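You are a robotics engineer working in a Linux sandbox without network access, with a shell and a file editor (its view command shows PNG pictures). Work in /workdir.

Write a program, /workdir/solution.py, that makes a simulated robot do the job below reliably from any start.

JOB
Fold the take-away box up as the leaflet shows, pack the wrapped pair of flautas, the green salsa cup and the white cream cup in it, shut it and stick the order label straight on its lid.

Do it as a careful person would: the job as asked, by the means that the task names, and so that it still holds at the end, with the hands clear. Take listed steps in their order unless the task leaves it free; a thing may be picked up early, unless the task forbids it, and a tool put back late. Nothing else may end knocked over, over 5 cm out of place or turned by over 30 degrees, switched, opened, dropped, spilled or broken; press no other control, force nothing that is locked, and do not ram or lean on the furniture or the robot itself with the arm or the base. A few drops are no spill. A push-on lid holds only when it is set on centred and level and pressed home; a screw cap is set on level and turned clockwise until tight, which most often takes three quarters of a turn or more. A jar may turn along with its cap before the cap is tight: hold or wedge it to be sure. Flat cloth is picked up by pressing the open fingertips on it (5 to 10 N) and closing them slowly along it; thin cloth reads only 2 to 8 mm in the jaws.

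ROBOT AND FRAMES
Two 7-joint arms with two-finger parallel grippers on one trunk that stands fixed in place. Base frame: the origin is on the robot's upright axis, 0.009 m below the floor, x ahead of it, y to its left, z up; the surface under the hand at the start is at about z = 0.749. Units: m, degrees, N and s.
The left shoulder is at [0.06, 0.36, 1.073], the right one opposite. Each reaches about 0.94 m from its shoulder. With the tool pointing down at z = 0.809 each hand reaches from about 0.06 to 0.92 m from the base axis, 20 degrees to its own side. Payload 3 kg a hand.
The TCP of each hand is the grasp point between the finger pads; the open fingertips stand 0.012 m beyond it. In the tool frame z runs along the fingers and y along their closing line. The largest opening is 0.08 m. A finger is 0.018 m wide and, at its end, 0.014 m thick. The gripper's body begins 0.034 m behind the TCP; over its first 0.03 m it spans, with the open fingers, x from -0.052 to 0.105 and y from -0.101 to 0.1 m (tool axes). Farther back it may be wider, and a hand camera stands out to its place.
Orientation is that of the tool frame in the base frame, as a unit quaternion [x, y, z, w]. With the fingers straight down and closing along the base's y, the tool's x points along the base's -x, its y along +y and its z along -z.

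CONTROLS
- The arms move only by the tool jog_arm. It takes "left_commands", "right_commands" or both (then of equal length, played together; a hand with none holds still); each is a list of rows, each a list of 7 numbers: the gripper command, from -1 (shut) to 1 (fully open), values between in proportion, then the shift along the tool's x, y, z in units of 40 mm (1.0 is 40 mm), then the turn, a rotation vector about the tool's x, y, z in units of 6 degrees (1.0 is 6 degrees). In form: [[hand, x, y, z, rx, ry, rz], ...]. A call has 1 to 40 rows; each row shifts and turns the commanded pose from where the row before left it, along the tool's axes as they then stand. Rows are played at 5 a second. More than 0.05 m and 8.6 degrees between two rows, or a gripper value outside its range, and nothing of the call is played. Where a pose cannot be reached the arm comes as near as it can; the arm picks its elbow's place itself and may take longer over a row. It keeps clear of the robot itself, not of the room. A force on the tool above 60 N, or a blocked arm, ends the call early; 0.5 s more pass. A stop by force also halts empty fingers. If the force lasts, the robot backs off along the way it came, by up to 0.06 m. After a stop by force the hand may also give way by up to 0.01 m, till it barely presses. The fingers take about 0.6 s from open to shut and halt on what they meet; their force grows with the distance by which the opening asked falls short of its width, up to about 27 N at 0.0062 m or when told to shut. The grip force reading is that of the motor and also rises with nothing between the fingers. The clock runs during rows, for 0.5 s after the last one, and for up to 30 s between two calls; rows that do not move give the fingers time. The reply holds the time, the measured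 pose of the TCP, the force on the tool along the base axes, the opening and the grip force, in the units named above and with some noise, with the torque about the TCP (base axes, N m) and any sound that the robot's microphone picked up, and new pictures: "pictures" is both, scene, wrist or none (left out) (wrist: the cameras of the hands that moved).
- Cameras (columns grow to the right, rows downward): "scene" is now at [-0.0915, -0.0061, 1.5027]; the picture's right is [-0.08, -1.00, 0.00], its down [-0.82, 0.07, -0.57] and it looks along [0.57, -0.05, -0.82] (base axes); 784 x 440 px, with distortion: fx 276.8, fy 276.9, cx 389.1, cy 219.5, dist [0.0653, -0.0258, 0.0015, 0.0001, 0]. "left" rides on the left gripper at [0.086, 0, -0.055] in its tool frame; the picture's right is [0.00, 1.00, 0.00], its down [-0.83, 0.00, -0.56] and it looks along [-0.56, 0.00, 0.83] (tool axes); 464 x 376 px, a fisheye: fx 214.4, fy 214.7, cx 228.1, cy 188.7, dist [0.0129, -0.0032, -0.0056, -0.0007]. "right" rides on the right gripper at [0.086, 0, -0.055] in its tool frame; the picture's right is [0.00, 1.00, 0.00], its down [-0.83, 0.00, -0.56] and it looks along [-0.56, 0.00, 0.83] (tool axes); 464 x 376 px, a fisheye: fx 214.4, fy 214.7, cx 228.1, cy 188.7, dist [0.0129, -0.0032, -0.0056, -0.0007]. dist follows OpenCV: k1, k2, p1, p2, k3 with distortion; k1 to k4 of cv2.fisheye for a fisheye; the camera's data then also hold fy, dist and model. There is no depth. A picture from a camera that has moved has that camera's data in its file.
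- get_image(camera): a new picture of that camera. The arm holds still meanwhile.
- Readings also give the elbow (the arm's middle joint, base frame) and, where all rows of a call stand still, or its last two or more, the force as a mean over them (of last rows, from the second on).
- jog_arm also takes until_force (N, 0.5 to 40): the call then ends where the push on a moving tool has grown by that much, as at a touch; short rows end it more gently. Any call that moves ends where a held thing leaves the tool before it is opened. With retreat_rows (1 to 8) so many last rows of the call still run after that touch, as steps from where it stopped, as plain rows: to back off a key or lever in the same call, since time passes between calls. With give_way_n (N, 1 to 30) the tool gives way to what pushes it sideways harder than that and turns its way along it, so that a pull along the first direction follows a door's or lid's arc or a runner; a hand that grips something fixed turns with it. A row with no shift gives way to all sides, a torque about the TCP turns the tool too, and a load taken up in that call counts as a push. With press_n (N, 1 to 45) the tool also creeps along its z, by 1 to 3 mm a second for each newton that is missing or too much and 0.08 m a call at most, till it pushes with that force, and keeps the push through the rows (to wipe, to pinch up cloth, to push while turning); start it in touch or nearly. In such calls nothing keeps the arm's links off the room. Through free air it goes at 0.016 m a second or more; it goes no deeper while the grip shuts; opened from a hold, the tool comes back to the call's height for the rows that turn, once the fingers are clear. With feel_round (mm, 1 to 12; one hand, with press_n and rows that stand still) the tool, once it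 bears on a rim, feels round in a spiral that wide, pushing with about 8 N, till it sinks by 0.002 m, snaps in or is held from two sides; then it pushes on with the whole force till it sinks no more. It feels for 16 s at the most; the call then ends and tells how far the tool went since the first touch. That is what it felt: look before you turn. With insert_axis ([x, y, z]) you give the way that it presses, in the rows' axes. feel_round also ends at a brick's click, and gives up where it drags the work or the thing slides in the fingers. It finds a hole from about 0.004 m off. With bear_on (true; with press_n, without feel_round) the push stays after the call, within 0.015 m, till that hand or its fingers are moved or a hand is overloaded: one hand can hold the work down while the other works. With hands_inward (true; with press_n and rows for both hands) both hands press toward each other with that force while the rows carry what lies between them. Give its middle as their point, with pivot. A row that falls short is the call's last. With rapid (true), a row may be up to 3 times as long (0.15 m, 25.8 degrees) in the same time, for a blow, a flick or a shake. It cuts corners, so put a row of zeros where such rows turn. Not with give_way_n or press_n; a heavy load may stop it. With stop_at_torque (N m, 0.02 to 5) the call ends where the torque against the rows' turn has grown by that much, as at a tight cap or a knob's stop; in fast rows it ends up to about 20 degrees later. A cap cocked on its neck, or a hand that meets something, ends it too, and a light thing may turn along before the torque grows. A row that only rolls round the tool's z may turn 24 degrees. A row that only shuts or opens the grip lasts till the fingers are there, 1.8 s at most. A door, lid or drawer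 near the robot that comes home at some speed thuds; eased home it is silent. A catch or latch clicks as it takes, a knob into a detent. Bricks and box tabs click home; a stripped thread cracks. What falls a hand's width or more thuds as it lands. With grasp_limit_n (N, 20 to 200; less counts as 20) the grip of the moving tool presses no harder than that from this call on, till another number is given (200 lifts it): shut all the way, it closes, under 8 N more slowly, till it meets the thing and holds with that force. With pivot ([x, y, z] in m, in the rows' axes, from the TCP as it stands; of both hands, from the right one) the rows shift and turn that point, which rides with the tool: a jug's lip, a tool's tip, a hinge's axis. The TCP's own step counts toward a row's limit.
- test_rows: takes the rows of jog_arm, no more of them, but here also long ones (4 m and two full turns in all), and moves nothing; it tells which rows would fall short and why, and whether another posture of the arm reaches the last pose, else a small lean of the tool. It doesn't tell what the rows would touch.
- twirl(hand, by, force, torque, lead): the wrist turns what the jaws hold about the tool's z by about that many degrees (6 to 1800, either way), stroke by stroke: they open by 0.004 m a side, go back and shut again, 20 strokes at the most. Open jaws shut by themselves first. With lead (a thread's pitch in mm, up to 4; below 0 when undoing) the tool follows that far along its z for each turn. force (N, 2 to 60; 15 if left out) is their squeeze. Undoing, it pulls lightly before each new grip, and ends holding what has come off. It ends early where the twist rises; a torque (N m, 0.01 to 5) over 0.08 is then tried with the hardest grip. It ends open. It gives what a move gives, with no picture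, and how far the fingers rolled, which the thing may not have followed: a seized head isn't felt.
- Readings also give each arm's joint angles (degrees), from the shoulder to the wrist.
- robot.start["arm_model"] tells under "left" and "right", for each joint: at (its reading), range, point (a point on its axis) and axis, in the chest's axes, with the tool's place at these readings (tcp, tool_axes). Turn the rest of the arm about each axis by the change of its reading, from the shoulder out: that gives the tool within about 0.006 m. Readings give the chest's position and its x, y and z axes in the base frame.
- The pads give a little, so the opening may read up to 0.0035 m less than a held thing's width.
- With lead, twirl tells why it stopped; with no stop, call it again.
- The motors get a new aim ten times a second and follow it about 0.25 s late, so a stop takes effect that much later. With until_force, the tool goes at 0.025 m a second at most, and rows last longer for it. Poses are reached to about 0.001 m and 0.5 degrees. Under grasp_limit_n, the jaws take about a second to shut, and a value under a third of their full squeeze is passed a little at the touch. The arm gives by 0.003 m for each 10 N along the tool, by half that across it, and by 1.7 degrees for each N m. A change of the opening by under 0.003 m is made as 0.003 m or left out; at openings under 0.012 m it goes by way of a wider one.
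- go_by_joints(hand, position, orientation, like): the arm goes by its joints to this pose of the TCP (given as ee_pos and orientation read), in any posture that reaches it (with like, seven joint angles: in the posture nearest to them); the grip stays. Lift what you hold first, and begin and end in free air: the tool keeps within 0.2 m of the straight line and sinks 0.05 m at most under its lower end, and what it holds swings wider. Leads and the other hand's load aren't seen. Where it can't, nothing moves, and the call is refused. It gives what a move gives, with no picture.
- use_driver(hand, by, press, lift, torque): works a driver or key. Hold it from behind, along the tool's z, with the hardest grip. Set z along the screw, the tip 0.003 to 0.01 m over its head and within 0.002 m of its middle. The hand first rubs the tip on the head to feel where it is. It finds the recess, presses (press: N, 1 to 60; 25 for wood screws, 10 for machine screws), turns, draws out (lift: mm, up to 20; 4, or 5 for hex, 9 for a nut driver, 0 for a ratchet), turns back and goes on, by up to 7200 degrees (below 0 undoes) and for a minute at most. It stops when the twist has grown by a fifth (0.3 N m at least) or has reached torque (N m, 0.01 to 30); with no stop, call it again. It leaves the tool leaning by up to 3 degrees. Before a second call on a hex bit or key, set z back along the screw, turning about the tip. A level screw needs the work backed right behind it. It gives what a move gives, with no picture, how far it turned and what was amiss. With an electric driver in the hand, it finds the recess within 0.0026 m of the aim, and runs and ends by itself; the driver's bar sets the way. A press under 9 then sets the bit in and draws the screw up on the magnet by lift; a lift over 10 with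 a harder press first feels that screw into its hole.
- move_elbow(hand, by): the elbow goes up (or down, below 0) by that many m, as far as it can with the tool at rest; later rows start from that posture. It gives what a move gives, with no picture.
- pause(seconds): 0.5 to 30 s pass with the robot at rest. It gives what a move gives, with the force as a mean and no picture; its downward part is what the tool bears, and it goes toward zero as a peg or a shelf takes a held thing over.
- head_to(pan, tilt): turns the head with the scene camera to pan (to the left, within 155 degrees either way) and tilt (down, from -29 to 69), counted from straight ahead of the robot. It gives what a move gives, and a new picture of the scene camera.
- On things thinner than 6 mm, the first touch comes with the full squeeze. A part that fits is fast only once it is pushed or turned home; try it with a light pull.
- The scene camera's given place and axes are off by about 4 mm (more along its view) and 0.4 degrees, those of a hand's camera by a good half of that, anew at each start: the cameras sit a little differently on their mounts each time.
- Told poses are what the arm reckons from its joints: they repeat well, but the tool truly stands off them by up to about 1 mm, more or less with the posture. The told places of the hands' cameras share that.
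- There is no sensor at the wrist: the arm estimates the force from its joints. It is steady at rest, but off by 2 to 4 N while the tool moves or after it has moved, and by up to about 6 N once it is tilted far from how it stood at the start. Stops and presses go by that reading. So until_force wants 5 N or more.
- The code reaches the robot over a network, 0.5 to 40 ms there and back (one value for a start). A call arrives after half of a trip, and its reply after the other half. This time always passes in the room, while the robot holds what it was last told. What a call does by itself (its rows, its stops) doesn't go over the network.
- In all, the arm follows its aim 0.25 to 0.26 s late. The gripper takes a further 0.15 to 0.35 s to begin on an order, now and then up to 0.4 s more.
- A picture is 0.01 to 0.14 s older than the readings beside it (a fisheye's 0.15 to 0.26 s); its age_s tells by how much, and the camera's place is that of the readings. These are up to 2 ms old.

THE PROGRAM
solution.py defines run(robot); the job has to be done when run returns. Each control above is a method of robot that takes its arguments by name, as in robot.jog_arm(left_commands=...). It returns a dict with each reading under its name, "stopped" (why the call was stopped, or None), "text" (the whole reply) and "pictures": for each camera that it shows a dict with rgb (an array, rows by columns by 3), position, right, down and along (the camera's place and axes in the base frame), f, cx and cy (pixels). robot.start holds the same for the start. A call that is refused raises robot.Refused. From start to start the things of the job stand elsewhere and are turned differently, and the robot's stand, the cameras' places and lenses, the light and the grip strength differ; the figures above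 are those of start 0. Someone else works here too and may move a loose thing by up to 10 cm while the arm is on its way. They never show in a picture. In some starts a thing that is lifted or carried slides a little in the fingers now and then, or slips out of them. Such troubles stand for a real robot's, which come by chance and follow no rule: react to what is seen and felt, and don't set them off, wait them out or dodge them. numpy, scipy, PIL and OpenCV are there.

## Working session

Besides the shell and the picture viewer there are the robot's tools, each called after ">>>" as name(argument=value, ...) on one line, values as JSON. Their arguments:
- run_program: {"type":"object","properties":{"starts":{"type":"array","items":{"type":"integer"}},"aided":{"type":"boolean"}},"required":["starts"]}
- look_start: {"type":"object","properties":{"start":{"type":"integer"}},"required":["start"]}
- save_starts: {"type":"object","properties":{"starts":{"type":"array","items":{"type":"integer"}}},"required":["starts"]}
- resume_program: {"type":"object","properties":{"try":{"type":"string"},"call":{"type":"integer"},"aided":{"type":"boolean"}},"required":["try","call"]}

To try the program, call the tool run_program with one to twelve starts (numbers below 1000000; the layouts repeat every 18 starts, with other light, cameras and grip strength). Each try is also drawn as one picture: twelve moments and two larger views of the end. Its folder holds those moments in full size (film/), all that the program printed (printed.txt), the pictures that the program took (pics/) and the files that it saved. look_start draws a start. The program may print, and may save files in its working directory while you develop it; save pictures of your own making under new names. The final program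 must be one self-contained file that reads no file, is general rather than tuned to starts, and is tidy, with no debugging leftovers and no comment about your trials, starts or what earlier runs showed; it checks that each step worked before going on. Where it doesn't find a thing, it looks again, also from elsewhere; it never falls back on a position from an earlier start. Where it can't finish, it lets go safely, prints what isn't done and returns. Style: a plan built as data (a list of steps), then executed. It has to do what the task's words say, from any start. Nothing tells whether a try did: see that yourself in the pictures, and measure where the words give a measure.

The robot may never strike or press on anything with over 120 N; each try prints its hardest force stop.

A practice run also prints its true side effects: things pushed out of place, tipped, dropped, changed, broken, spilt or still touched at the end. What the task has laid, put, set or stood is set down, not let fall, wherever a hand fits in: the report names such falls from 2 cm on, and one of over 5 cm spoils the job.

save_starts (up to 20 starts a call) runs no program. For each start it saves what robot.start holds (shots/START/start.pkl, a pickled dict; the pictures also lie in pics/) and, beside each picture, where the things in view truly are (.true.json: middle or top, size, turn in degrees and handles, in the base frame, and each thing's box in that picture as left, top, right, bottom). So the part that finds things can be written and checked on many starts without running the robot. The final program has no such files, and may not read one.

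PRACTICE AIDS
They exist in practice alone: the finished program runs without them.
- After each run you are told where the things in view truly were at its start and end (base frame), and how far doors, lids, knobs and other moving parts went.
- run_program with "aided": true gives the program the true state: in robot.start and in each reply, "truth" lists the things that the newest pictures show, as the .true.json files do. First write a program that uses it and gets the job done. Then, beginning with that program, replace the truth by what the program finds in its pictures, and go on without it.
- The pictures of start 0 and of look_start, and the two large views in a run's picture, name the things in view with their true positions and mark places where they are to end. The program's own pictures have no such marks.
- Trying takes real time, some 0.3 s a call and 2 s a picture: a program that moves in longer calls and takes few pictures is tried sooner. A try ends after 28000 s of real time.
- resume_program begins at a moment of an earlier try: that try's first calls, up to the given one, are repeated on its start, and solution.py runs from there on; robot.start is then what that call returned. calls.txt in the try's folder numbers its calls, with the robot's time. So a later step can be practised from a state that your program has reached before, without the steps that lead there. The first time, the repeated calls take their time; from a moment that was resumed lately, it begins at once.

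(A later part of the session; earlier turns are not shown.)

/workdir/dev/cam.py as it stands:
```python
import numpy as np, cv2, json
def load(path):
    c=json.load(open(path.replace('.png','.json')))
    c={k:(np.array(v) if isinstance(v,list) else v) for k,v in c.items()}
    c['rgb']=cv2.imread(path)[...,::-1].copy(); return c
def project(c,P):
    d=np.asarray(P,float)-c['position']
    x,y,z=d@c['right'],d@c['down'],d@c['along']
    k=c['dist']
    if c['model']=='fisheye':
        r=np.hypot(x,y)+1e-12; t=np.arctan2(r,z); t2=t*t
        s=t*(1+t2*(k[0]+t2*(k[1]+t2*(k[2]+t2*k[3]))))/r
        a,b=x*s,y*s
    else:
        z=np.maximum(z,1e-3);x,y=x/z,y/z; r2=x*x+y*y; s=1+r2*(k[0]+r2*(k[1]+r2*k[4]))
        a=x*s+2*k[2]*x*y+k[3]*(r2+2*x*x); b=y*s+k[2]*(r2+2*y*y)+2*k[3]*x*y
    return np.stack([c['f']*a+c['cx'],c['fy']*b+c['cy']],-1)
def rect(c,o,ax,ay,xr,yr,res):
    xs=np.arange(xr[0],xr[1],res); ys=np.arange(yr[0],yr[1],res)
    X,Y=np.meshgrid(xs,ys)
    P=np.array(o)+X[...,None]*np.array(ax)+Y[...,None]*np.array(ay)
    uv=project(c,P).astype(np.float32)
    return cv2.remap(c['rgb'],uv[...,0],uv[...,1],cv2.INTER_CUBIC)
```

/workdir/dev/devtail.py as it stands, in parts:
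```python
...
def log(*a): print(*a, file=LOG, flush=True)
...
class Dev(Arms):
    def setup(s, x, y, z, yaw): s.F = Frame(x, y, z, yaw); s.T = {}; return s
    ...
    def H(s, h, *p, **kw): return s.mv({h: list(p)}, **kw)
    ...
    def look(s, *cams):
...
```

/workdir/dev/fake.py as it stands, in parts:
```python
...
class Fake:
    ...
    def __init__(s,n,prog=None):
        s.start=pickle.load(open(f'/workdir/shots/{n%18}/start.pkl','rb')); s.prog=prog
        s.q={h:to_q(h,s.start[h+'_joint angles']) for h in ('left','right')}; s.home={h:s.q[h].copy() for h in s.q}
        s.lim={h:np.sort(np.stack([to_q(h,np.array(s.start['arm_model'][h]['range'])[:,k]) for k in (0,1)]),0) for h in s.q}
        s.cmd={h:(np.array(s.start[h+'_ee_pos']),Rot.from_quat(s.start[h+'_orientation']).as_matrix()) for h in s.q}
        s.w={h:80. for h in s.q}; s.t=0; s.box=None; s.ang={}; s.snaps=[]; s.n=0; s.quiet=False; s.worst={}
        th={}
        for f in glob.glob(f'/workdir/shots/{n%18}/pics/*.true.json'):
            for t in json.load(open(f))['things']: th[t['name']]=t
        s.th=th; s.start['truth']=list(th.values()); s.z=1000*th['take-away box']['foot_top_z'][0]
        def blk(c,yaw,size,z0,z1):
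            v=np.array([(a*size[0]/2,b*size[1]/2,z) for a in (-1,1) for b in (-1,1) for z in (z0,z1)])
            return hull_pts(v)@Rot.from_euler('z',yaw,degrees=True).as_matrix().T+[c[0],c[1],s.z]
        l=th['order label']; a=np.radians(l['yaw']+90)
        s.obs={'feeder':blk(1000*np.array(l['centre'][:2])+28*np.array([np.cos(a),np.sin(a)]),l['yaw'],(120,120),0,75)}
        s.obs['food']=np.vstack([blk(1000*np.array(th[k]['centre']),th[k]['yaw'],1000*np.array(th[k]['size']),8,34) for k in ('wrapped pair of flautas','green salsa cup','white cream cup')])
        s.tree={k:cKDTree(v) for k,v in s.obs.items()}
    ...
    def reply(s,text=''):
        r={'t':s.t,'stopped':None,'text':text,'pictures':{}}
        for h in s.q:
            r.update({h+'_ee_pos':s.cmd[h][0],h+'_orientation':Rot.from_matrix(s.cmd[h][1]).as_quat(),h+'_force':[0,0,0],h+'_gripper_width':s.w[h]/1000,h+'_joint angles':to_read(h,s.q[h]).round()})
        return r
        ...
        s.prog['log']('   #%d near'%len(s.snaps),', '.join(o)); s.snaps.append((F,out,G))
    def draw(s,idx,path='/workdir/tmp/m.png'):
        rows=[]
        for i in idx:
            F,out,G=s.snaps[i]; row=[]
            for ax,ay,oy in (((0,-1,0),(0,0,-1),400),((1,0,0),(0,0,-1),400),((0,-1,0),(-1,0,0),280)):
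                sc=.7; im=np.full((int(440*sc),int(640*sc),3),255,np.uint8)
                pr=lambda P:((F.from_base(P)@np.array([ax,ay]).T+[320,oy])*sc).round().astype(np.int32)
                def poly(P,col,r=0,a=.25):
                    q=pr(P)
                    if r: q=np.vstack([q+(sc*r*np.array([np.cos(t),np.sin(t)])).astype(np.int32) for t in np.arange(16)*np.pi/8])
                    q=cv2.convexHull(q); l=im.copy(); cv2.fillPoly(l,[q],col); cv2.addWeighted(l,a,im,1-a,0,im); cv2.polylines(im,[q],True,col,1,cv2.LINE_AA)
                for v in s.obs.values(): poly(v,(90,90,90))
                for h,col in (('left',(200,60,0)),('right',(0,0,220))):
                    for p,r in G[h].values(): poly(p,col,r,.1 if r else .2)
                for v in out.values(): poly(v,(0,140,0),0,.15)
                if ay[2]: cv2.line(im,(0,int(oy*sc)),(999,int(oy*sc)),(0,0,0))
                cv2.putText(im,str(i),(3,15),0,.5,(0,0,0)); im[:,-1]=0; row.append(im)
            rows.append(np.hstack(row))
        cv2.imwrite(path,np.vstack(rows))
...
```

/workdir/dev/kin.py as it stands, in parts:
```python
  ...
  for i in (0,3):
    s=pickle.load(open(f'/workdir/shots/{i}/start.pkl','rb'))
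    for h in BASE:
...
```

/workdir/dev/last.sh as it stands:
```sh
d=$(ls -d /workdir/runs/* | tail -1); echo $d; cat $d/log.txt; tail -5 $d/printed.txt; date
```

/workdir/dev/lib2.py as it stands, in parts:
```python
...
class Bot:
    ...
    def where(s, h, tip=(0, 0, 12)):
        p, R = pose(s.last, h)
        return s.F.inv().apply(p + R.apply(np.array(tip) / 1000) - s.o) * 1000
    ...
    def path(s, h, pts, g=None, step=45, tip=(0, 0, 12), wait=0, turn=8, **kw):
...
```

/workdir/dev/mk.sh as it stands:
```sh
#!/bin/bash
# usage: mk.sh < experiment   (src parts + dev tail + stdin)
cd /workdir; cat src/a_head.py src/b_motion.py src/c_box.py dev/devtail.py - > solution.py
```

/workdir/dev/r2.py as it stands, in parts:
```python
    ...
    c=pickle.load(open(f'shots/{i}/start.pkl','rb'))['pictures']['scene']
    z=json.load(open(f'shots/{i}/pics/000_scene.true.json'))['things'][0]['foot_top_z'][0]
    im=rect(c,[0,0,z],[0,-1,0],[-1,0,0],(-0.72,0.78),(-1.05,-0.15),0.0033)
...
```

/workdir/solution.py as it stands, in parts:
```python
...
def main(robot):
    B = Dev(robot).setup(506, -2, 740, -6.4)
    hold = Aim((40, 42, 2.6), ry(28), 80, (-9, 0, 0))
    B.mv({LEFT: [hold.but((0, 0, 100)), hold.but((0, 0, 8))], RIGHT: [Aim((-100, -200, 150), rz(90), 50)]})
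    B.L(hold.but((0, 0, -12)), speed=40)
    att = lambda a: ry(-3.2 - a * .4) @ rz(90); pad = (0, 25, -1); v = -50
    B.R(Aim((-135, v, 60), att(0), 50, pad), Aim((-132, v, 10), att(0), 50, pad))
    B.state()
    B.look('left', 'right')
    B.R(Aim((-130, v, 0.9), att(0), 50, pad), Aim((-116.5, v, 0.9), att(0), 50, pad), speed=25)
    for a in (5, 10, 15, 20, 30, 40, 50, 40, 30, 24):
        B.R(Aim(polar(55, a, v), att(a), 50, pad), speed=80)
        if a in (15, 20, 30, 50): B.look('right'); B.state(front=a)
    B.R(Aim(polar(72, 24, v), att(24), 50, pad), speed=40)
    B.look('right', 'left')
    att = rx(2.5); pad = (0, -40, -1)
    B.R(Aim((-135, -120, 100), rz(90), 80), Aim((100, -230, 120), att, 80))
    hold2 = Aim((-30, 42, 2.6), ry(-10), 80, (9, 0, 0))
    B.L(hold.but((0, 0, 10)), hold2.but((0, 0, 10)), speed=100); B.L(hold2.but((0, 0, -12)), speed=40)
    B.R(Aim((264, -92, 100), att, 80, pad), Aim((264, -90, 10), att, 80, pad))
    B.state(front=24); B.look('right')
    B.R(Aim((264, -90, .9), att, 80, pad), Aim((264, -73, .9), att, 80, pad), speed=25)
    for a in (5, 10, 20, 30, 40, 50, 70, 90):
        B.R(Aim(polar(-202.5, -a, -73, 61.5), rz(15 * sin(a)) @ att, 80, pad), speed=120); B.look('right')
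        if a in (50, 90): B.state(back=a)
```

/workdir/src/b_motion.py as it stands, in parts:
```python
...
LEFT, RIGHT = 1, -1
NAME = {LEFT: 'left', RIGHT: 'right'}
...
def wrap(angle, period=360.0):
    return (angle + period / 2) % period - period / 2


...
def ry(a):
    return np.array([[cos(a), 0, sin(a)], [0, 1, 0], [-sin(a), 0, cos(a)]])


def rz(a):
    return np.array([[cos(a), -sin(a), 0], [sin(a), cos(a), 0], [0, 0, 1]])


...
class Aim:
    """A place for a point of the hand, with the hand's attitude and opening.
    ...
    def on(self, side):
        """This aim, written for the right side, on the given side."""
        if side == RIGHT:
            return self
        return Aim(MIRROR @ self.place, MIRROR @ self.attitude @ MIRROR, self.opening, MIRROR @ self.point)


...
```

```bash
/workdir/dev/last.sh
```

```text
/workdir/runs/019_start14
t3 L [40.  42.  10.6] d[ 0.3 -0.8  1. ] e0.2 w80.1 F[ 0.8 -1.1 -0.8] ; R [-100. -200.  150.] d[0.1 0.3 0.4] e0.4 w49.9 F[-0.6 -1.5  1.2] 
t4 L [40.  42.  -9.4] d[ 1.3 -0.5 11.8] e0.2 w79.9 F[-8.2  2.2 28.8] 
t6 R [-132.  -50.   10.] d[-0.7  0.2  0.9] e0.3 w49.9 F[-0.5 -0.6 -0.7] 
    ~~~~~~~^^
  File "solution.py", line 254, in state
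    if hasattr(s.robot, 'fake'): s.robot.state(s.F, {k.replace('_', ' '): v for k, v in a.items()})
                                 ~~~~~~~~~~~~~^^^^^^^^^^^^^^^^^^^^^^^^^^^^^^^^^^^^^^^^^^^^^^^^^^^^^
TypeError: Robot.__getattr__.<locals>.call() takes 0 positional arguments but 2 were given
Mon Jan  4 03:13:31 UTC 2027
```

```bash
cd /workdir; sed -i "s/if hasattr(s.robot, 'fake')/if type(s.robot).__name__ == 'Fake'/" dev/devtail.py solution.py; sed -i 's/(0, 0, -12)), speed=40/(0, 0, -15)), speed=40/' solution.py
```

```text
(no output)
```

>>> run_program(starts=[14], aided=true)

```text
start 14: the program ran to its end; ended at 35 s after 46 calls; force stops 0; side effects: order box is still touched; picture: runs/020_start14/film.png
truly, at the start (base frame, m): take-away box middle [0.506, -0.002, 0.741], turned -96.0 degrees; wrapped pair of flautas middle [0.502, 0.328, 0.76], turned -78.0 degrees; take-away box inside top [0.509, -0.003, 0.743], turned -96.0 degrees; green salsa cup middle [0.4, 0.346, 0.76], turned -78.0 degrees; white cream cup middle [0.415, 0.272, 0.76], turned -78.0 degrees; order label middle [0.583, -0.401, 0.815], turned -75.0 degrees; take-away box right wall top middle [0.487, -0.166, 0.741], turned to 0.0 degrees (shut 90.0, open 0.0); take-away box right outer wall middle [0.491, -0.131, 0.741], turned to 0.0 degrees (shut 90.0, open 0.0); take-away box right inner wall middle [0.483, -0.2, 0.741], turned to 0.0 degrees (shut 90.0, open 0.0); take-away box left inner wall middle [0.528, 0.196, 0.741], turned to 0.0 degrees (shut 90.0, open 0.0); pink prep board middle [0.447, 0.317, 0.743], turned -78.0 degrees; take-away box right back ear middle [0.583, -0.134, 0.741], turned to 0.0 degrees (shut 90.0, open 0.0);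 take-away box left wall top middle [0.524, 0.162, 0.741], turned to 0.0 degrees (shut 90.0, open 0.0); take-away box left outer wall middle [0.52, 0.127, 0.741], turned to 0.0 degrees (shut 90.0, open 0.0); take-away box right front ear middle [0.401, -0.113, 0.741], turned to -0.0 degrees (shut 90.0, open 0.0); take-away box left front ear middle [0.428, 0.13, 0.741], turned to -0.0 degrees (shut 90.0, open 0.0)
truly, at the end (base frame, m): take-away box middle [0.512, -0.003, 0.741], turned -95.0 degrees; wrapped pair of flautas middle [0.502, 0.328, 0.76], turned -78.0 degrees; take-away box inside top [0.515, -0.003, 0.743], turned -95.0 degrees; green salsa cup middle [0.4, 0.346, 0.76], turned -78.0 degrees; white cream cup middle [0.415, 0.272, 0.76], turned -78.0 degrees; order label middle [0.583, -0.401, 0.815], turned -75.0 degrees; take-away box front wall middle [0.419, 0.005, 0.742], turned to 0.8 degrees (shut 90.0, open 0.0); take-away box left outer wall middle [0.523, 0.126, 0.741], turned to 0.0 degrees (shut 90.0, open 0.0); take-away box left front ear middle [0.431, 0.127, 0.742], turned to 0.0 degrees (shut 90.0, open 0.0); take-away box left wall top middle [0.526, 0.161, 0.741], turned to -0.0 degrees (shut 90.0, open 0.0); take-away box back wall middle [0.604, -0.011, 0.741], turned to -0.0 degrees (shut 90.0, open 0.0); take-away box left back ear middle [0.613, 0.111, 0.741], turned to 0.0 degrees (shut 90.0, open 0.0); take-away box left inner wall middle [0.529, 0.195, 0.741], turned to -0.0 degrees (shut 90.0, open 0.0); take-away box right outer wall middle [0.5, -0.133, 0.741], turned to 0.0 degrees (shut 90.0, open 0.0); take-away box right front ear middle [0.41, -0.117, 0.742], turned to 0.0 degrees (shut 90.0, open 0.0); take-away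 box right back ear middle [0.592, -0.133, 0.741], turned to 0.0 degrees (shut 90.0, open 0.0)
truly, parts that move: take-away box right wall top turns from 90 (shut) to 0 (open) degrees: 0 at the start, 0 to 0 on the way, 0 at the end; take-away box right outer wall turns from 90 (shut) to 0 (open) degrees: 0 at the start, 0 to 0 on the way, 0 at the end; take-away box right inner wall turns from 90 (shut) to 0 (open) degrees: 0 at the start, 0 to 0 on the way, -0 at the end; take-away box left inner wall turns from 90 (shut) to 0 (open) degrees: 0 at the start, 0 to 0 on the way, -0 at the end; take-away box right back ear turns from 90 (shut) to 0 (open) degrees: 0 at the start, 0 to 0 on the way, 0 at the end; take-away box left wall top turns from 90 (shut) to 0 (open) degrees: 0 at the start, 0 to 0 on the way, -0 at the end; take-away box left outer wall turns from 90 (shut) to 0 (open) degrees: 0 at the start, 0 to 0 on the way, 0 at the end; take-away box right front ear turns from 90 (shut) to 0 (open) degrees: -0 at the start, -0 to -0 on the way, 0 at the end
```

```bash
/workdir/dev/last.sh
```

```text
/workdir/runs/020_start14
t3 L [40.  42.  10.6] d[ 0.3 -0.8  1. ] e0.2 w80.1 F[ 0.8 -1.1 -0.8] ; R [-100. -200.  150.] d[0.1 0.3 0.4] e0.4 w49.9 F[-0.6 -1.5  1.2] 
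t4 L [ 40.   42.  -12.4] d[ 1.6 -0.7 14.8] e0.2 w80.1 F[-11.5   4.   36.5] 
t6 R [-132.  -50.   10.] d[-0.5 -0.1  0.7] e0.3 w49.9 F[-0.  -0.7 -0.7] 
      box [ 1.1 -0.9  1. ] y0 t0 
t8 R [-116.5  -50.     0.9] d[-3.7 -1.3  0.8] e0.7 w50.8 F[-9.6 -2.9  5.7] 
t9 R [-116.3  -50.     6.1] d[-2.7 -1.9 -1.3] e0.6 w50.6 F[-5.9 -0.9 -0.8] 
t10 R [-115.7  -50.    10.9] d[-2.6 -2.2 -1.9] e0.6 w50.6 F[-7.6 -2.5 -2.8] 
t10 R [-114.6  -50.    15.5] d[-2.5 -2.5 -1.8] e0.6 w50.6 F[-9.3 -2.1 -2.5] 
      box [ 5.2 -1.4  1. ] y0 t0 FW=11
t11 R [-113.2  -50.    20.1] d[-2.8 -2.6 -2.2] e0.6 w50.8 F[-9.  -3.1 -3.1] 
      box [ 5.3 -2.4  1. ] y0 t0 FW=14.6
t12 R [-109.1  -50.    28.8] d[-0.3 -0.8  0.7] e0.2 w49.9 F[-0.1 -0.2  0.1] 
      box [ 6.3 -2.3  1. ] y0 t0 FW=0.8
t12 R [-103.6  -50.    36.7] d[-0.1 -0.8 -0.2] e0.3 w49.9 F[-0.7 -0.5  0. ] 
t13 R [-96.9 -50.   43.4] d[-0.3 -0.6  0.2] e0.4 w49.9 F[ 0.3 -0.5  0.5] 
      box [ 6.3 -2.3  1. ] y0 t0 FW=0.8
t14 R [-103.6  -50.    36.7] d[ 0.2 -0.1  0.5] e0.4 w49.9 F[0.6 1.1 0.7] 
t15 R [-109.1  -50.    28.8] d[ 0.2 -0.9  0.4] e0.4 w49.9 F[ 0.6  0.8 -0.6] 
      box [ 6.3 -2.3  1. ] y0 t0 FW=0.8
t16 R [-111.7  -50.    23.7] d[-0.5 -0.7 -0.1] e0.3 w49.9 F[-0.6 -0.7  0.9] 
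t17 R [-127.3  -50.    30.6] d[-0.1 -0.8  0.5] e0.3 w49.9 F[ 0.4 -0.7 -0.6] 
      box [ 6.3 -2.3  1. ] y0 t0 FW=0.8
t20 R [ 100. -230.  120.] d[-0.  -0.5  0.3] e0.3 w80.1 F[0.3 0.7 0.6] 
t22 L [-30.   42.   12.6] d[0.7 0.4 0.1] e0.2 w80.1 F[0.  0.7 0.6] 
t24 L [-30.   42.  -12.4] d[ 0.6 -0.4 15. ] e0.0 w80.1 F[-9.8  6.  35.3] 
t26 R [264. -90.  10.] d[-0.5  0.1  0.7] e0.1 w80.1 F[-0.2  0.4  2. ] 
      box [ 3.1 -0.7  1. ] y0 t0 FW=0.8
t28 R [264.  -73.    0.9] d[ 2.5 -4.   0.9] e0.3 w80.1 F[ 2.4 -7.3  1.7] 
t28 R [263.2 -73.   18.9] d[ 1.2 -2.7  0.1] e0.3 w80.1 F[ 1.2 -3.8  0.7] 
      box [ 5.1 -0.4  1. ] y1 t0 BW=3.5 FW=0.8 L=2.2 TF=-1.2
t29 R [260.9 -73.   36.5] d[-0.2  0.  -0.3] e0.2 w80.1 F[-0.7 -1.  -0.1] 
      box [ 5.1 -0.4  1. ] y1 t0 FW=0.8 TF=-0.9
t30 R [251.8 -73.   70.6] d[-0.5 -0.9 -0.6] e0.2 w80.1 F[-0.1 -0.7 -1.7] 
      box [ 5.1 -0.4  1. ] y1 t0 FW=0.8 TF=-0.9
t31 R [236.9 -73.  102.5] d[ 0.  -0.5  0.4] e0.2 w80.1 F[-1.7 -1.2  0.9] 
      box [ 5.1 -0.4  1. ] y1 t0 FW=0.8 TF=-0.9
t32 R [216.6 -73.  131.5] d[ 0.3 -0.5 -0.4] e0.3 w80.1 F[-1.3  0.3 -0.1] 
      box [ 5.1 -0.4  1. ] y1 t0 FW=0.8 TF=-0.9
t33 R [191.7 -73.  156.4] d[ 0.4 -0.3  0.2] e0.3 w80.1 F[-0.9 -1.4 -0.1] 
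      box [ 5.1 -0.4  1. ] y1 t0 FW=0.8
t34 R [130.8 -73.  191.6] d[-0.3 -0.5 -0.3] e0.3 w80.1 F[ 0.3 -0.1  0. ] 
      box [ 5.1 -0.4  1. ] y1 t0 FW=0.8
t35 R [ 61.5 -73.  203.8] d[ 0.1 -1.  -0. ] e0.3 w80.1 F[-0.4 -2.   0.4] 
      box [ 6.1 -0.3  1. ] y1 t0 FW=0.8
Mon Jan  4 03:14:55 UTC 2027
```

```bash
cd /workdir; cat >> dev/devtail.py <<'E'
def true_frame(robot):
    th = {t['name']: t for t in robot.start['truth']}
    b = th['take-away box']; c = np.array(b['centre'][:2]); a = b['yaw'] + 90
    for n, d in (('tuck flap', 0), ('left inner wall', 90), ('right inner wall', -90), ('lid', 0)):
        if 'take-away box ' + n in th:
            q = np.array(th['take-away box ' + n]['centre'][:2]) - c; a = wrap(np.degrees(np.arctan2(q[1], q[0])) - d); break
    return 1000 * c[0], 1000 * c[1], 1000 * b['centre'][2] - 1, a

E
dev/mk.sh <<'E'
def main(robot):
    B = Dev(robot).setup(*true_frame(robot)); h = RIGHT if B.F.yaw > -10 else LEFT; cam = NAME[h]
    A = lambda u, z, roll, w: Aim((u, -40, z), ry(roll) @ rz(90), w, (0, -50, 0)).on(h)
    B.H(h, A(-38, 80, -1.6, 80), A(-38, 10, -1.6, 80))
    B.H(h, A(-38, -10, -1.6, 80), speed=40)
    B.H(h, A(-36, -10, -1.6, 68), wait=3); B.look(cam)
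    for roll, u, w in ((4, -35, 68), (9, -34, 68), (13, -33, 65), (18, -33, 65), (25, -33, 62), (32, -33, 62), (22, -35, 62), (14, -37, 62)):
        B.H(h, A(u, -10, roll, w)); B.look(cam); log(B.reading[cam + '_grasp_force'])
    B.H(h, A(-37, -10, 14, 80), wait=3); B.H(h, A(-38, 0, 14, 80)); B.look(cam)
E
python dev/fake.py 14 | grep -E ':|near'; cat > dev/last.sh <<'E'
for d in $(ls -d /workdir/runs/* | tail -${1:-1}); do echo $d; cat $d/log.txt; tail -5 $d/printed.txt; done; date
E
```

```text
Traceback (most recent call last):
  File "/workdir/dev/fake.py", line 131, in <module>
    f=Fake(int(sys.argv[1]),prog); prog['run'](f)
                                   ~~~~~~~~~~~^^^
  File "<string>", line 269, in run
  File "<string>", line 287, in main
KeyError: 'right_grasp_force'
```

>>> run_program(starts=[14,10,15], aided=true)

```text
start 14: the program ran to its end; ended at 5 s after 3 calls; force stops 1, the hardest at 63 N; side effects: order box is still touched; picture: runs/021_start14/film.png
truly, at the start (base frame, m): take-away box middle [0.506, -0.002, 0.741], turned -96.0 degrees; wrapped pair of flautas middle [0.502, 0.328, 0.76], turned -78.0 degrees; take-away box inside top [0.509, -0.003, 0.743], turned -96.0 degrees; green salsa cup middle [0.4, 0.346, 0.76], turned -78.0 degrees; white cream cup middle [0.415, 0.272, 0.76], turned -78.0 degrees; order label middle [0.583, -0.401, 0.815], turned -75.0 degrees; take-away box right wall top middle [0.487, -0.166, 0.741], turned to 0.0 degrees (shut 90.0, open 0.0); take-away box right outer wall middle [0.491, -0.131, 0.741], turned to 0.0 degrees (shut 90.0, open 0.0); take-away box right inner wall middle [0.483, -0.2, 0.741], turned to 0.0 degrees (shut 90.0, open 0.0); take-away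 box left inner wall middle [0.528, 0.196, 0.741], turned to 0.0 degrees (shut 90.0, open 0.0); pink prep board middle [0.447, 0.317, 0.743], turned -78.0 degrees; take-away box right back ear middle [0.583, -0.134, 0.741], turned to 0.0 degrees (shut 90.0, open 0.0); take-away box left wall top middle [0.524, 0.162, 0.741], turned to 0.0 degrees (shut 90.0, open 0.0); take-away box left outer wall middle [0.52, 0.127, 0.741], turned to 0.0 degrees (shut 90.0, open 0.0); take-away box right front ear middle [0.401, -0.113, 0.741], turned to -0.0 degrees (shut 90.0, open 0.0); take-away box left front ear middle [0.428, 0.13, 0.741], turned to -0.0 degrees (shut 90.0, open 0.0)
truly, at the end (base frame, m): take-away box middle [0.51, -0.001, 0.741], turned -96.0 degrees; wrapped pair of flautas middle [0.502, 0.328, 0.76], turned -78.0 degrees; take-away box inside top [0.514, -0.002, 0.743], turned -96.0 degrees; green salsa cup middle [0.4, 0.346, 0.76], turned -78.0 degrees; white cream cup middle [0.415, 0.272, 0.76], turned -78.0 degrees; order label middle [0.583, -0.401, 0.815], turned -75.0 degrees; take-away box front wall middle [0.418, 0.009, 0.741], turned to 0.3 degrees (shut 90.0, open 0.0); take-away box right front ear middle [0.406, -0.113, 0.741], turned to 0.0 degrees (shut 90.0, open 0.0); take-away box right outer wall middle [0.496, -0.131, 0.742], turned to 0.5 degrees (shut 90.0, open 0.0); take-away box right wall top middle [0.492, -0.165, 0.742], turned to -0.0 degrees (shut 90.0, open 0.0); take-away box left front ear middle [0.432, 0.13, 0.741], turned to 0.1 degrees (shut 90.0, open 0.0); take-away box right inner wall middle [0.489, -0.199, 0.742], turned to -0.0 degrees (shut 90.0, open 0.0); take-away box back wall middle [0.603, -0.011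, 0.741], turned to -0.0 degrees (shut 90.0, open 0.0); take-away box left outer wall middle [0.524, 0.128, 0.741], turned to 0.0 degrees (shut 90.0, open 0.0); take-away box right back ear middle [0.588, -0.133, 0.741], turned to 0.0 degrees (shut 90.0, open 0.0); take-away box left wall top middle [0.528, 0.162, 0.741], turned to 0.0 degrees (shut 90.0, open 0.0)
truly, parts that move: take-away box right wall top turns from 90 (shut) to 0 (open) degrees: 0 at the start, 0 to 0 on the way, -0 at the end; take-away box right outer wall turns from 90 (shut) to 0 (open) degrees: 0 at the start, 0 to 0.5 on the way, 0.5 at the end; take-away box right inner wall turns from 90 (shut) to 0 (open) degrees: 0 at the start, 0 to 0 on the way, -0 at the end; take-away box left inner wall turns from 90 (shut) to 0 (open) degrees: 0 at the start, 0 to 0 on the way, 0 at the end; take-away box right back ear turns from 90 (shut) to 0 (open) degrees: 0 at the start, 0 to 0 on the way, 0 at the end; take-away box left wall top turns from 90 (shut) to 0 (open) degrees: 0 at the start, 0 to 0 on the way, 0 at the end; take-away box left outer wall turns from 90 (shut) to 0 (open) degrees: 0 at the start, 0 to 0 on the way, 0 at the end; take-away box right front ear turns from 90 (shut) to 0 (open) degrees: -0 at the start, -0 to -0 on the way, 0 at the end

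start 10: the program ran to its end; ended at 6 s after 3 calls; force stops 1, the hardest at 68 N; side effects: none; picture: runs/021_start10/film.png
truly, at the start (base frame, m): take-away box middle [0.503, -0.11, 0.74], turned -121.0 degrees; wrapped pair of flautas middle [0.575, 0.247, 0.759], turned -94.0 degrees; take-away box inside top [0.506, -0.112, 0.742], turned -121.0 degrees; green salsa cup middle [0.479, 0.291, 0.758], turned -94.0 degrees; white cream cup middle [0.474, 0.216, 0.758], turned -94.0 degrees; order label middle [0.492, -0.474, 0.814], turned -126.0 degrees; take-away box back wall middle [0.583, -0.158, 0.74], turned to -0.0 degrees (shut 90.0, open 0.0); take-away box right outer wall middle [0.435, -0.22, 0.74], turned to 0.0 degrees (shut 90.0, open 0.0); take-away box right back ear middle [0.518, -0.262, 0.74], turned to 0.0 degrees (shut 90.0, open 0.0); take-away box right wall top middle [0.417, -0.25, 0.74], turned to 0.0 degrees (shut 90.0, open 0.0); take-away box front wall middle [0.424, -0.061, 0.74], turned to 0.0 degrees (shut 90.0, open 0.0); take-away box right front ear middle [0.361, -0.166, 0.74], turned to -0.0 degrees (shut 90.0, open 0.0); take-away box right inner wall middle [0.399, -0.28, 0.74], turned to 0.0 degrees (shut 90.0, open 0.0); take-away box lid middle [0.661, -0.206, 0.74], turned to -0.0 degrees (shut 90.0, open 0.0); take-away box right lid wing middle [0.604, -0.3, 0.74], turned to 0.0 degrees (shut 90.0, open 0.0); take-away box left outer wall middle [0.571, 0.001, 0.74], turned to 0.0 degrees (shut 90.0, open 0.0)
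truly, at the end (base frame, m): take-away box middle [0.507, -0.112, 0.74], turned -121.0 degrees; wrapped pair of flautas middle [0.575, 0.247, 0.759], turned -94.0 degrees; take-away box inside top [0.51, -0.115, 0.742], turned -121.0 degrees; green salsa cup middle [0.479, 0.291, 0.758], turned -94.0 degrees; white cream cup middle [0.474, 0.216, 0.758], turned -94.0 degrees; order label middle [0.492, -0.474, 0.814], turned -126.0 degrees; take-away box front wall middle [0.428, -0.064, 0.74], turned to 0.0 degrees (shut 90.0, open 0.0); take-away box left front ear middle [0.493, 0.04, 0.74], turned to 0.0 degrees (shut 90.0, open 0.0); take-away box left outer wall middle [0.575, -0.002, 0.74], turned to 0.1 degrees (shut 90.0, open 0.0); take-away box left wall top middle [0.593, 0.028, 0.74], turned to -0.0 degrees (shut 90.0, open 0.0); take-away box right front ear middle [0.365, -0.169, 0.741], turned to 0.9 degrees (shut 90.0, open 0.0); take-away box left inner wall middle [0.611, 0.058, 0.74], turned to -0.0 degrees (shut 90.0, open 0.0); take-away box back wall middle [0.587, -0.161, 0.74], turned to 0.0 degrees (shut 90.0, open 0.0); take-away box right outer wall middle [0.439, -0.223, 0.74], turned to 0.5 degrees (shut 90.0, open 0.0); take-away box left back ear middle [0.649, -0.056, 0.74], turned to 0.0 degrees (shut 90.0, open 0.0); take-away box right wall top middle [0.421, -0.253, 0.741], turned to -0.0 degrees (shut 90.0, open 0.0)
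truly, parts that move: take-away box back wall turns from 90 (shut) to 0 (open) degrees: -0 at the start, -0 to -0 on the way, 0 at the end; take-away box right outer wall turns from 90 (shut) to 0 (open) degrees: 0 at the start, 0 to 0.5 on the way, 0.5 at the end; take-away box right back ear turns from 90 (shut) to 0 (open) degrees: 0 at the start, 0 to 0 on the way, 0 at the end; take-away box right wall top turns from 90 (shut) to 0 (open) degrees: 0 at the start, 0 to 0 on the way, -0 at the end; take-away box front wall turns from 90 (shut) to 0 (open) degrees: 0 at the start, 0 to 0 on the way, 0 at the end; take-away box right front ear turns from 90 (shut) to 0 (open) degrees: -0 at the start, -0 to 0.9 on the way, 0.9 at the end; take-away box right inner wall turns from 90 (shut) to 0 (open) degrees: 0 at the start, 0 to 0 on the way, 0 at the end; take-away box lid turns from 90 (shut) to 0 (open) degrees: -0 at the start, -0 to -0 on the way, -0 at the end

start 15: the program ran to its end; ended at 6 s after 3 calls; force stops 1, the hardest at 115 N; side effects: order box is still touched; picture: runs/021_start15/film.png
truly, at the start (base frame, m): take-away box middle [0.488, -0.171, 0.737], turned -62.0 degrees; wrapped pair of flautas middle [0.589, 0.214, 0.757], turned 85.0 degrees; take-away box inside top [0.492, -0.169, 0.739], turned -62.0 degrees; green salsa cup middle [0.679, 0.163, 0.756], turned 85.0 degrees; white cream cup middle [0.686, 0.249, 0.756], turned 85.0 degrees; order label middle [0.495, -0.491, 0.811], turned -102.0 degrees; pink prep board middle [0.643, 0.209, 0.74], turned 85.0 degrees; label feeder middle [0.52, -0.497, 0.773], turned -102.0 degrees; take-away box right wall top middle [0.566, -0.316,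 0.737], turned to 0.0 degrees (shut 90.0, open 0.0); take-away box right inner wall middle [0.583, -0.346, 0.737], turned to 0.0 degrees (shut 90.0, open 0.0); take-away box right outer wall middle [0.55, -0.285, 0.737], turned to 0.0 degrees (shut 90.0, open 0.0); take-away box right front ear middle [0.466, -0.322, 0.737], turned to -0.0 degrees (shut 90.0, open 0.0); take-away box left lid wing middle [0.599, 0.014, 0.737], turned to 0.0 degrees (shut 90.0, open 0.0); take-away box right back ear middle [0.627, -0.235, 0.737], turned to 0.0 degrees (shut 90.0, open 0.0); take-away box left back ear middle [0.511, -0.02, 0.737], turned to 0.0 degrees (shut 90.0, open 0.0); take-away box left inner wall middle [0.394, 0.004, 0.737], turned to 0.0 degrees (shut 90.0, open 0.0)
truly, at the end (base frame, m): take-away box middle [0.493, -0.168, 0.737], turned -61.0 degrees; wrapped pair of flautas middle [0.589, 0.214, 0.757], turned 85.0 degrees; take-away box inside top [0.497, -0.166, 0.739], turned -61.0 degrees; green salsa cup middle [0.679, 0.163, 0.756], turned 85.0 degrees; white cream cup middle [0.686, 0.249, 0.756], turned 85.0 degrees; order label middle [0.495, -0.491, 0.811], turned -102.0 degrees; take-away box front wall middle [0.412, -0.212, 0.737], turned to 0.2 degrees (shut 90.0, open 0.0); take-away box right front ear middle [0.472, -0.319, 0.737], turned to 0.0 degrees (shut 90.0, open 0.0); take-away box right outer wall middle [0.556, -0.282, 0.737], turned to 0.2 degrees (shut 90.0, open 0.0); take-away box right wall top middle [0.573, -0.312, 0.738], turned to -0.0 degrees (shut 90.0, open 0.0); take-away box left front ear middle [0.354, -0.104, 0.737], turned to 0.2 degrees (shut 90.0, open 0.0); take-away box right inner wall middle [0.589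, -0.343, 0.738], turned to -0.0 degrees (shut 90.0, open 0.0); take-away box back wall middle [0.575, -0.123, 0.737], turned to -0.0 degrees (shut 90.0, open 0.0); take-away box left outer wall middle [0.431, -0.054, 0.737], turned to 0.2 degrees (shut 90.0, open 0.0); take-away box right back ear middle [0.633, -0.231, 0.737], turned to 0.0 degrees (shut 90.0, open 0.0); take-away box left wall top middle [0.414, -0.023, 0.738], turned to -0.0 degrees (shut 90.0, open 0.0)
truly, parts that move: take-away box right wall top turns from 90 (shut) to 0 (open) degrees: 0 at the start, 0 to 0 on the way, -0 at the end; take-away box right inner wall turns from 90 (shut) to 0 (open) degrees: 0 at the start, 0 to 0 on the way, -0 at the end; take-away box right outer wall turns from 90 (shut) to 0 (open) degrees: 0 at the start, 0 to 0.2 on the way, 0.2 at the end; take-away box right front ear turns from 90 (shut) to 0 (open) degrees: -0 at the start, -0 to -0 on the way, 0 at the end; take-away box left lid wing turns from 90 (shut) to 0 (open) degrees: 0 at the start, 0 to 0 on the way, 0 at the end; take-away box right back ear turns from 90 (shut) to 0 (open) degrees: 0 at the start, 0 to 0 on the way, 0 at the end; take-away box left back ear turns from 90 (shut) to 0 (open) degrees: 0 at the start, 0 to 0 on the way, 0 at the end; take-away box left inner wall turns from 90 (shut) to 0 (open) degrees: 0 at the start, 0 to 0 on the way, 0 at the end
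```

```bash
/workdir/dev/last.sh 3 | tr '\n' '~' | sed 's/~      / /g; s/~\([0-9]\)/ g\1/g' | tr '~' '\n' | tr -s ' '
```

```text
/workdir/runs/021_start10
t4 L [-38. 40. 10.] d[-0.5 -0. -0.1] e0.2 w79.9 F[-1.1 0.4 0.4] 
t5 L [-38. 40. -10.] d[ 0.2 -0.1 13. ] e0.2 w79.9 F[-10.4 3.6 32.5] 
t6 L [-36. 40. -10.] d[ 0. -0.8 13.7] e0.5 w68.0 F[-32.8 8.6 79.3] stops so far: 1, the hardest at 68 N | stopped in row 3 (left hand): the force on the tool passed its limit at 68 N (the readings are from after the stop); the commanded pose is now the measured one
TROUBLE stopped in row 3 (left hand): the force on the tool passed its limit at 68 N (the readings are from after the stop); the commanded pose is now the measured one
/workdir/runs/021_start14
t3 R [-38. -40. 10.] d[-0.2 0.3 0.1] e0.2 w80.1 F[-1.3 -0.8 1.1] 
t4 R [-38. -40. -10.] d[ 0.8 0.3 12.9] e0.2 w79.9 F[ -5.9 -10.3 34.6] 
t5 R [-36. -40. -10.] d[-0.7 1.7 13.5] e0.3 w74.1 F[ -9.4 -11. 47.5] stops so far: 1, the hardest at 63 N | stopped in row 3 (right hand): the force on the tool passed its limit at 63 N (the readings are from after the stop); the commanded pose is now the measured one
TROUBLE stopped in row 3 (right hand): the force on the tool passed its limit at 63 N (the readings are from after the stop); the commanded pose is now the measured one
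/workdir/runs/021_start15
t4 R [-38. -40. 10.] d[-0.5 0.6 0.2] e0.4 w80.0 F[0.8 1.1 0.4] 
t5 R [-38. -40. -10.] d[-0.4 0.3 13.3] e0.2 w79.5 F[-8.6 4.1 36.8] 
t6 R [-36. -40. -10.] d[-2.4 -0.7 14.8] e0.3 w72.3 F[-12.4 3.4 41.5] stops so far: 1, the hardest at 115 N | stopped in row 3 (right hand): the force on the tool passed its limit at 115 N (the readings are from after the stop); the commanded pose is now the measured one
TROUBLE stopped in row 3 (right hand): the force on the tool passed its limit at 115 N (the readings are from after the stop); the commanded pose is now the measured one
Mon Jan 4 03:16:51 UTC 2027
```

```bash
cd /workdir
cat > dev/r4.py <<'E'
import sys; sys.path.insert(0,'dev')
from cam import *
import pickle
ims=[]
for i in range(18):
    c=pickle.load(open(f'shots/{i}/start.pkl','rb'))['pictures']['scene']
    z=json.load(open(f'shots/{i}/pics/000_scene.true.json'))['things'][0]['foot_top_z'][0]
    im=rect(c,[0,0,z],[0,-1,0],[-1,0,0],(-0.5,0.6),(-0.46,-0.08),0.002)
    f=im.astype(float); w=(f[...,0]-f[...,2]>25)&(f[...,0]>110)
    P=[]
    for col in range(60,490,4):
        r=np.where(w[:135,col])[0]
        if len(r): P.append((0.5-col*.002,0.46-r.max()*.002))
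    P=np.array(P); from scipy.stats import theilslopes
    k,b,*_=theilslopes(P[:,1],P[:,0]); print(i,'edge x at y=-0.1: %.3f yaw %.1f z %.3f'%(b-.1*k,-np.degrees(np.arctan(k)),z))
    cv2.putText(im,str(i),(5,20),0,0.7,(255,255,0),2); im[int((0.46-.17)/.002),::4]=255
    ims.append(im)
cv2.imwrite('tmp/m.png',np.vstack([np.hstack(ims[k:k+3]) for k in range(0,18,3)])[...,::-1])
E
python dev/r4.py
```

```text
0 edge x at y=-0.1: 0.217 yaw -2.7 z 0.749
1 edge x at y=-0.1: 0.335 yaw -2.3 z 0.741
2 edge x at y=-0.1: 0.330 yaw -2.9 z 0.750
3 edge x at y=-0.1: 0.250 yaw 6.3 z 0.737
4 edge x at y=-0.1: 0.308 yaw -4.4 z 0.744
5 edge x at y=-0.1: 0.247 yaw 3.5 z 0.745
6 edge x at y=-0.1: 0.229 yaw -4.3 z 0.731
7 edge x at y=-0.1: 0.349 yaw -5.7 z 0.740
8 edge x at y=-0.1: 0.293 yaw -5.1 z 0.749
9 edge x at y=-0.1: 0.324 yaw 2.4 z 0.747
10 edge x at y=-0.1: 0.350 yaw -0.4 z 0.739
11 edge x at y=-0.1: 0.330 yaw 1.4 z 0.745
12 edge x at y=-0.1: 0.402 yaw 3.5 z 0.733
13 edge x at y=-0.1: 0.356 yaw 0.6 z 0.745
14 edge x at y=-0.1: 0.332 yaw 4.8 z 0.740
15 edge x at y=-0.1: 0.310 yaw -5.4 z 0.736
16 edge x at y=-0.1: 0.302 yaw -0.7 z 0.736
17 edge x at y=-0.1: 0.359 yaw 1.0 z 0.741
```

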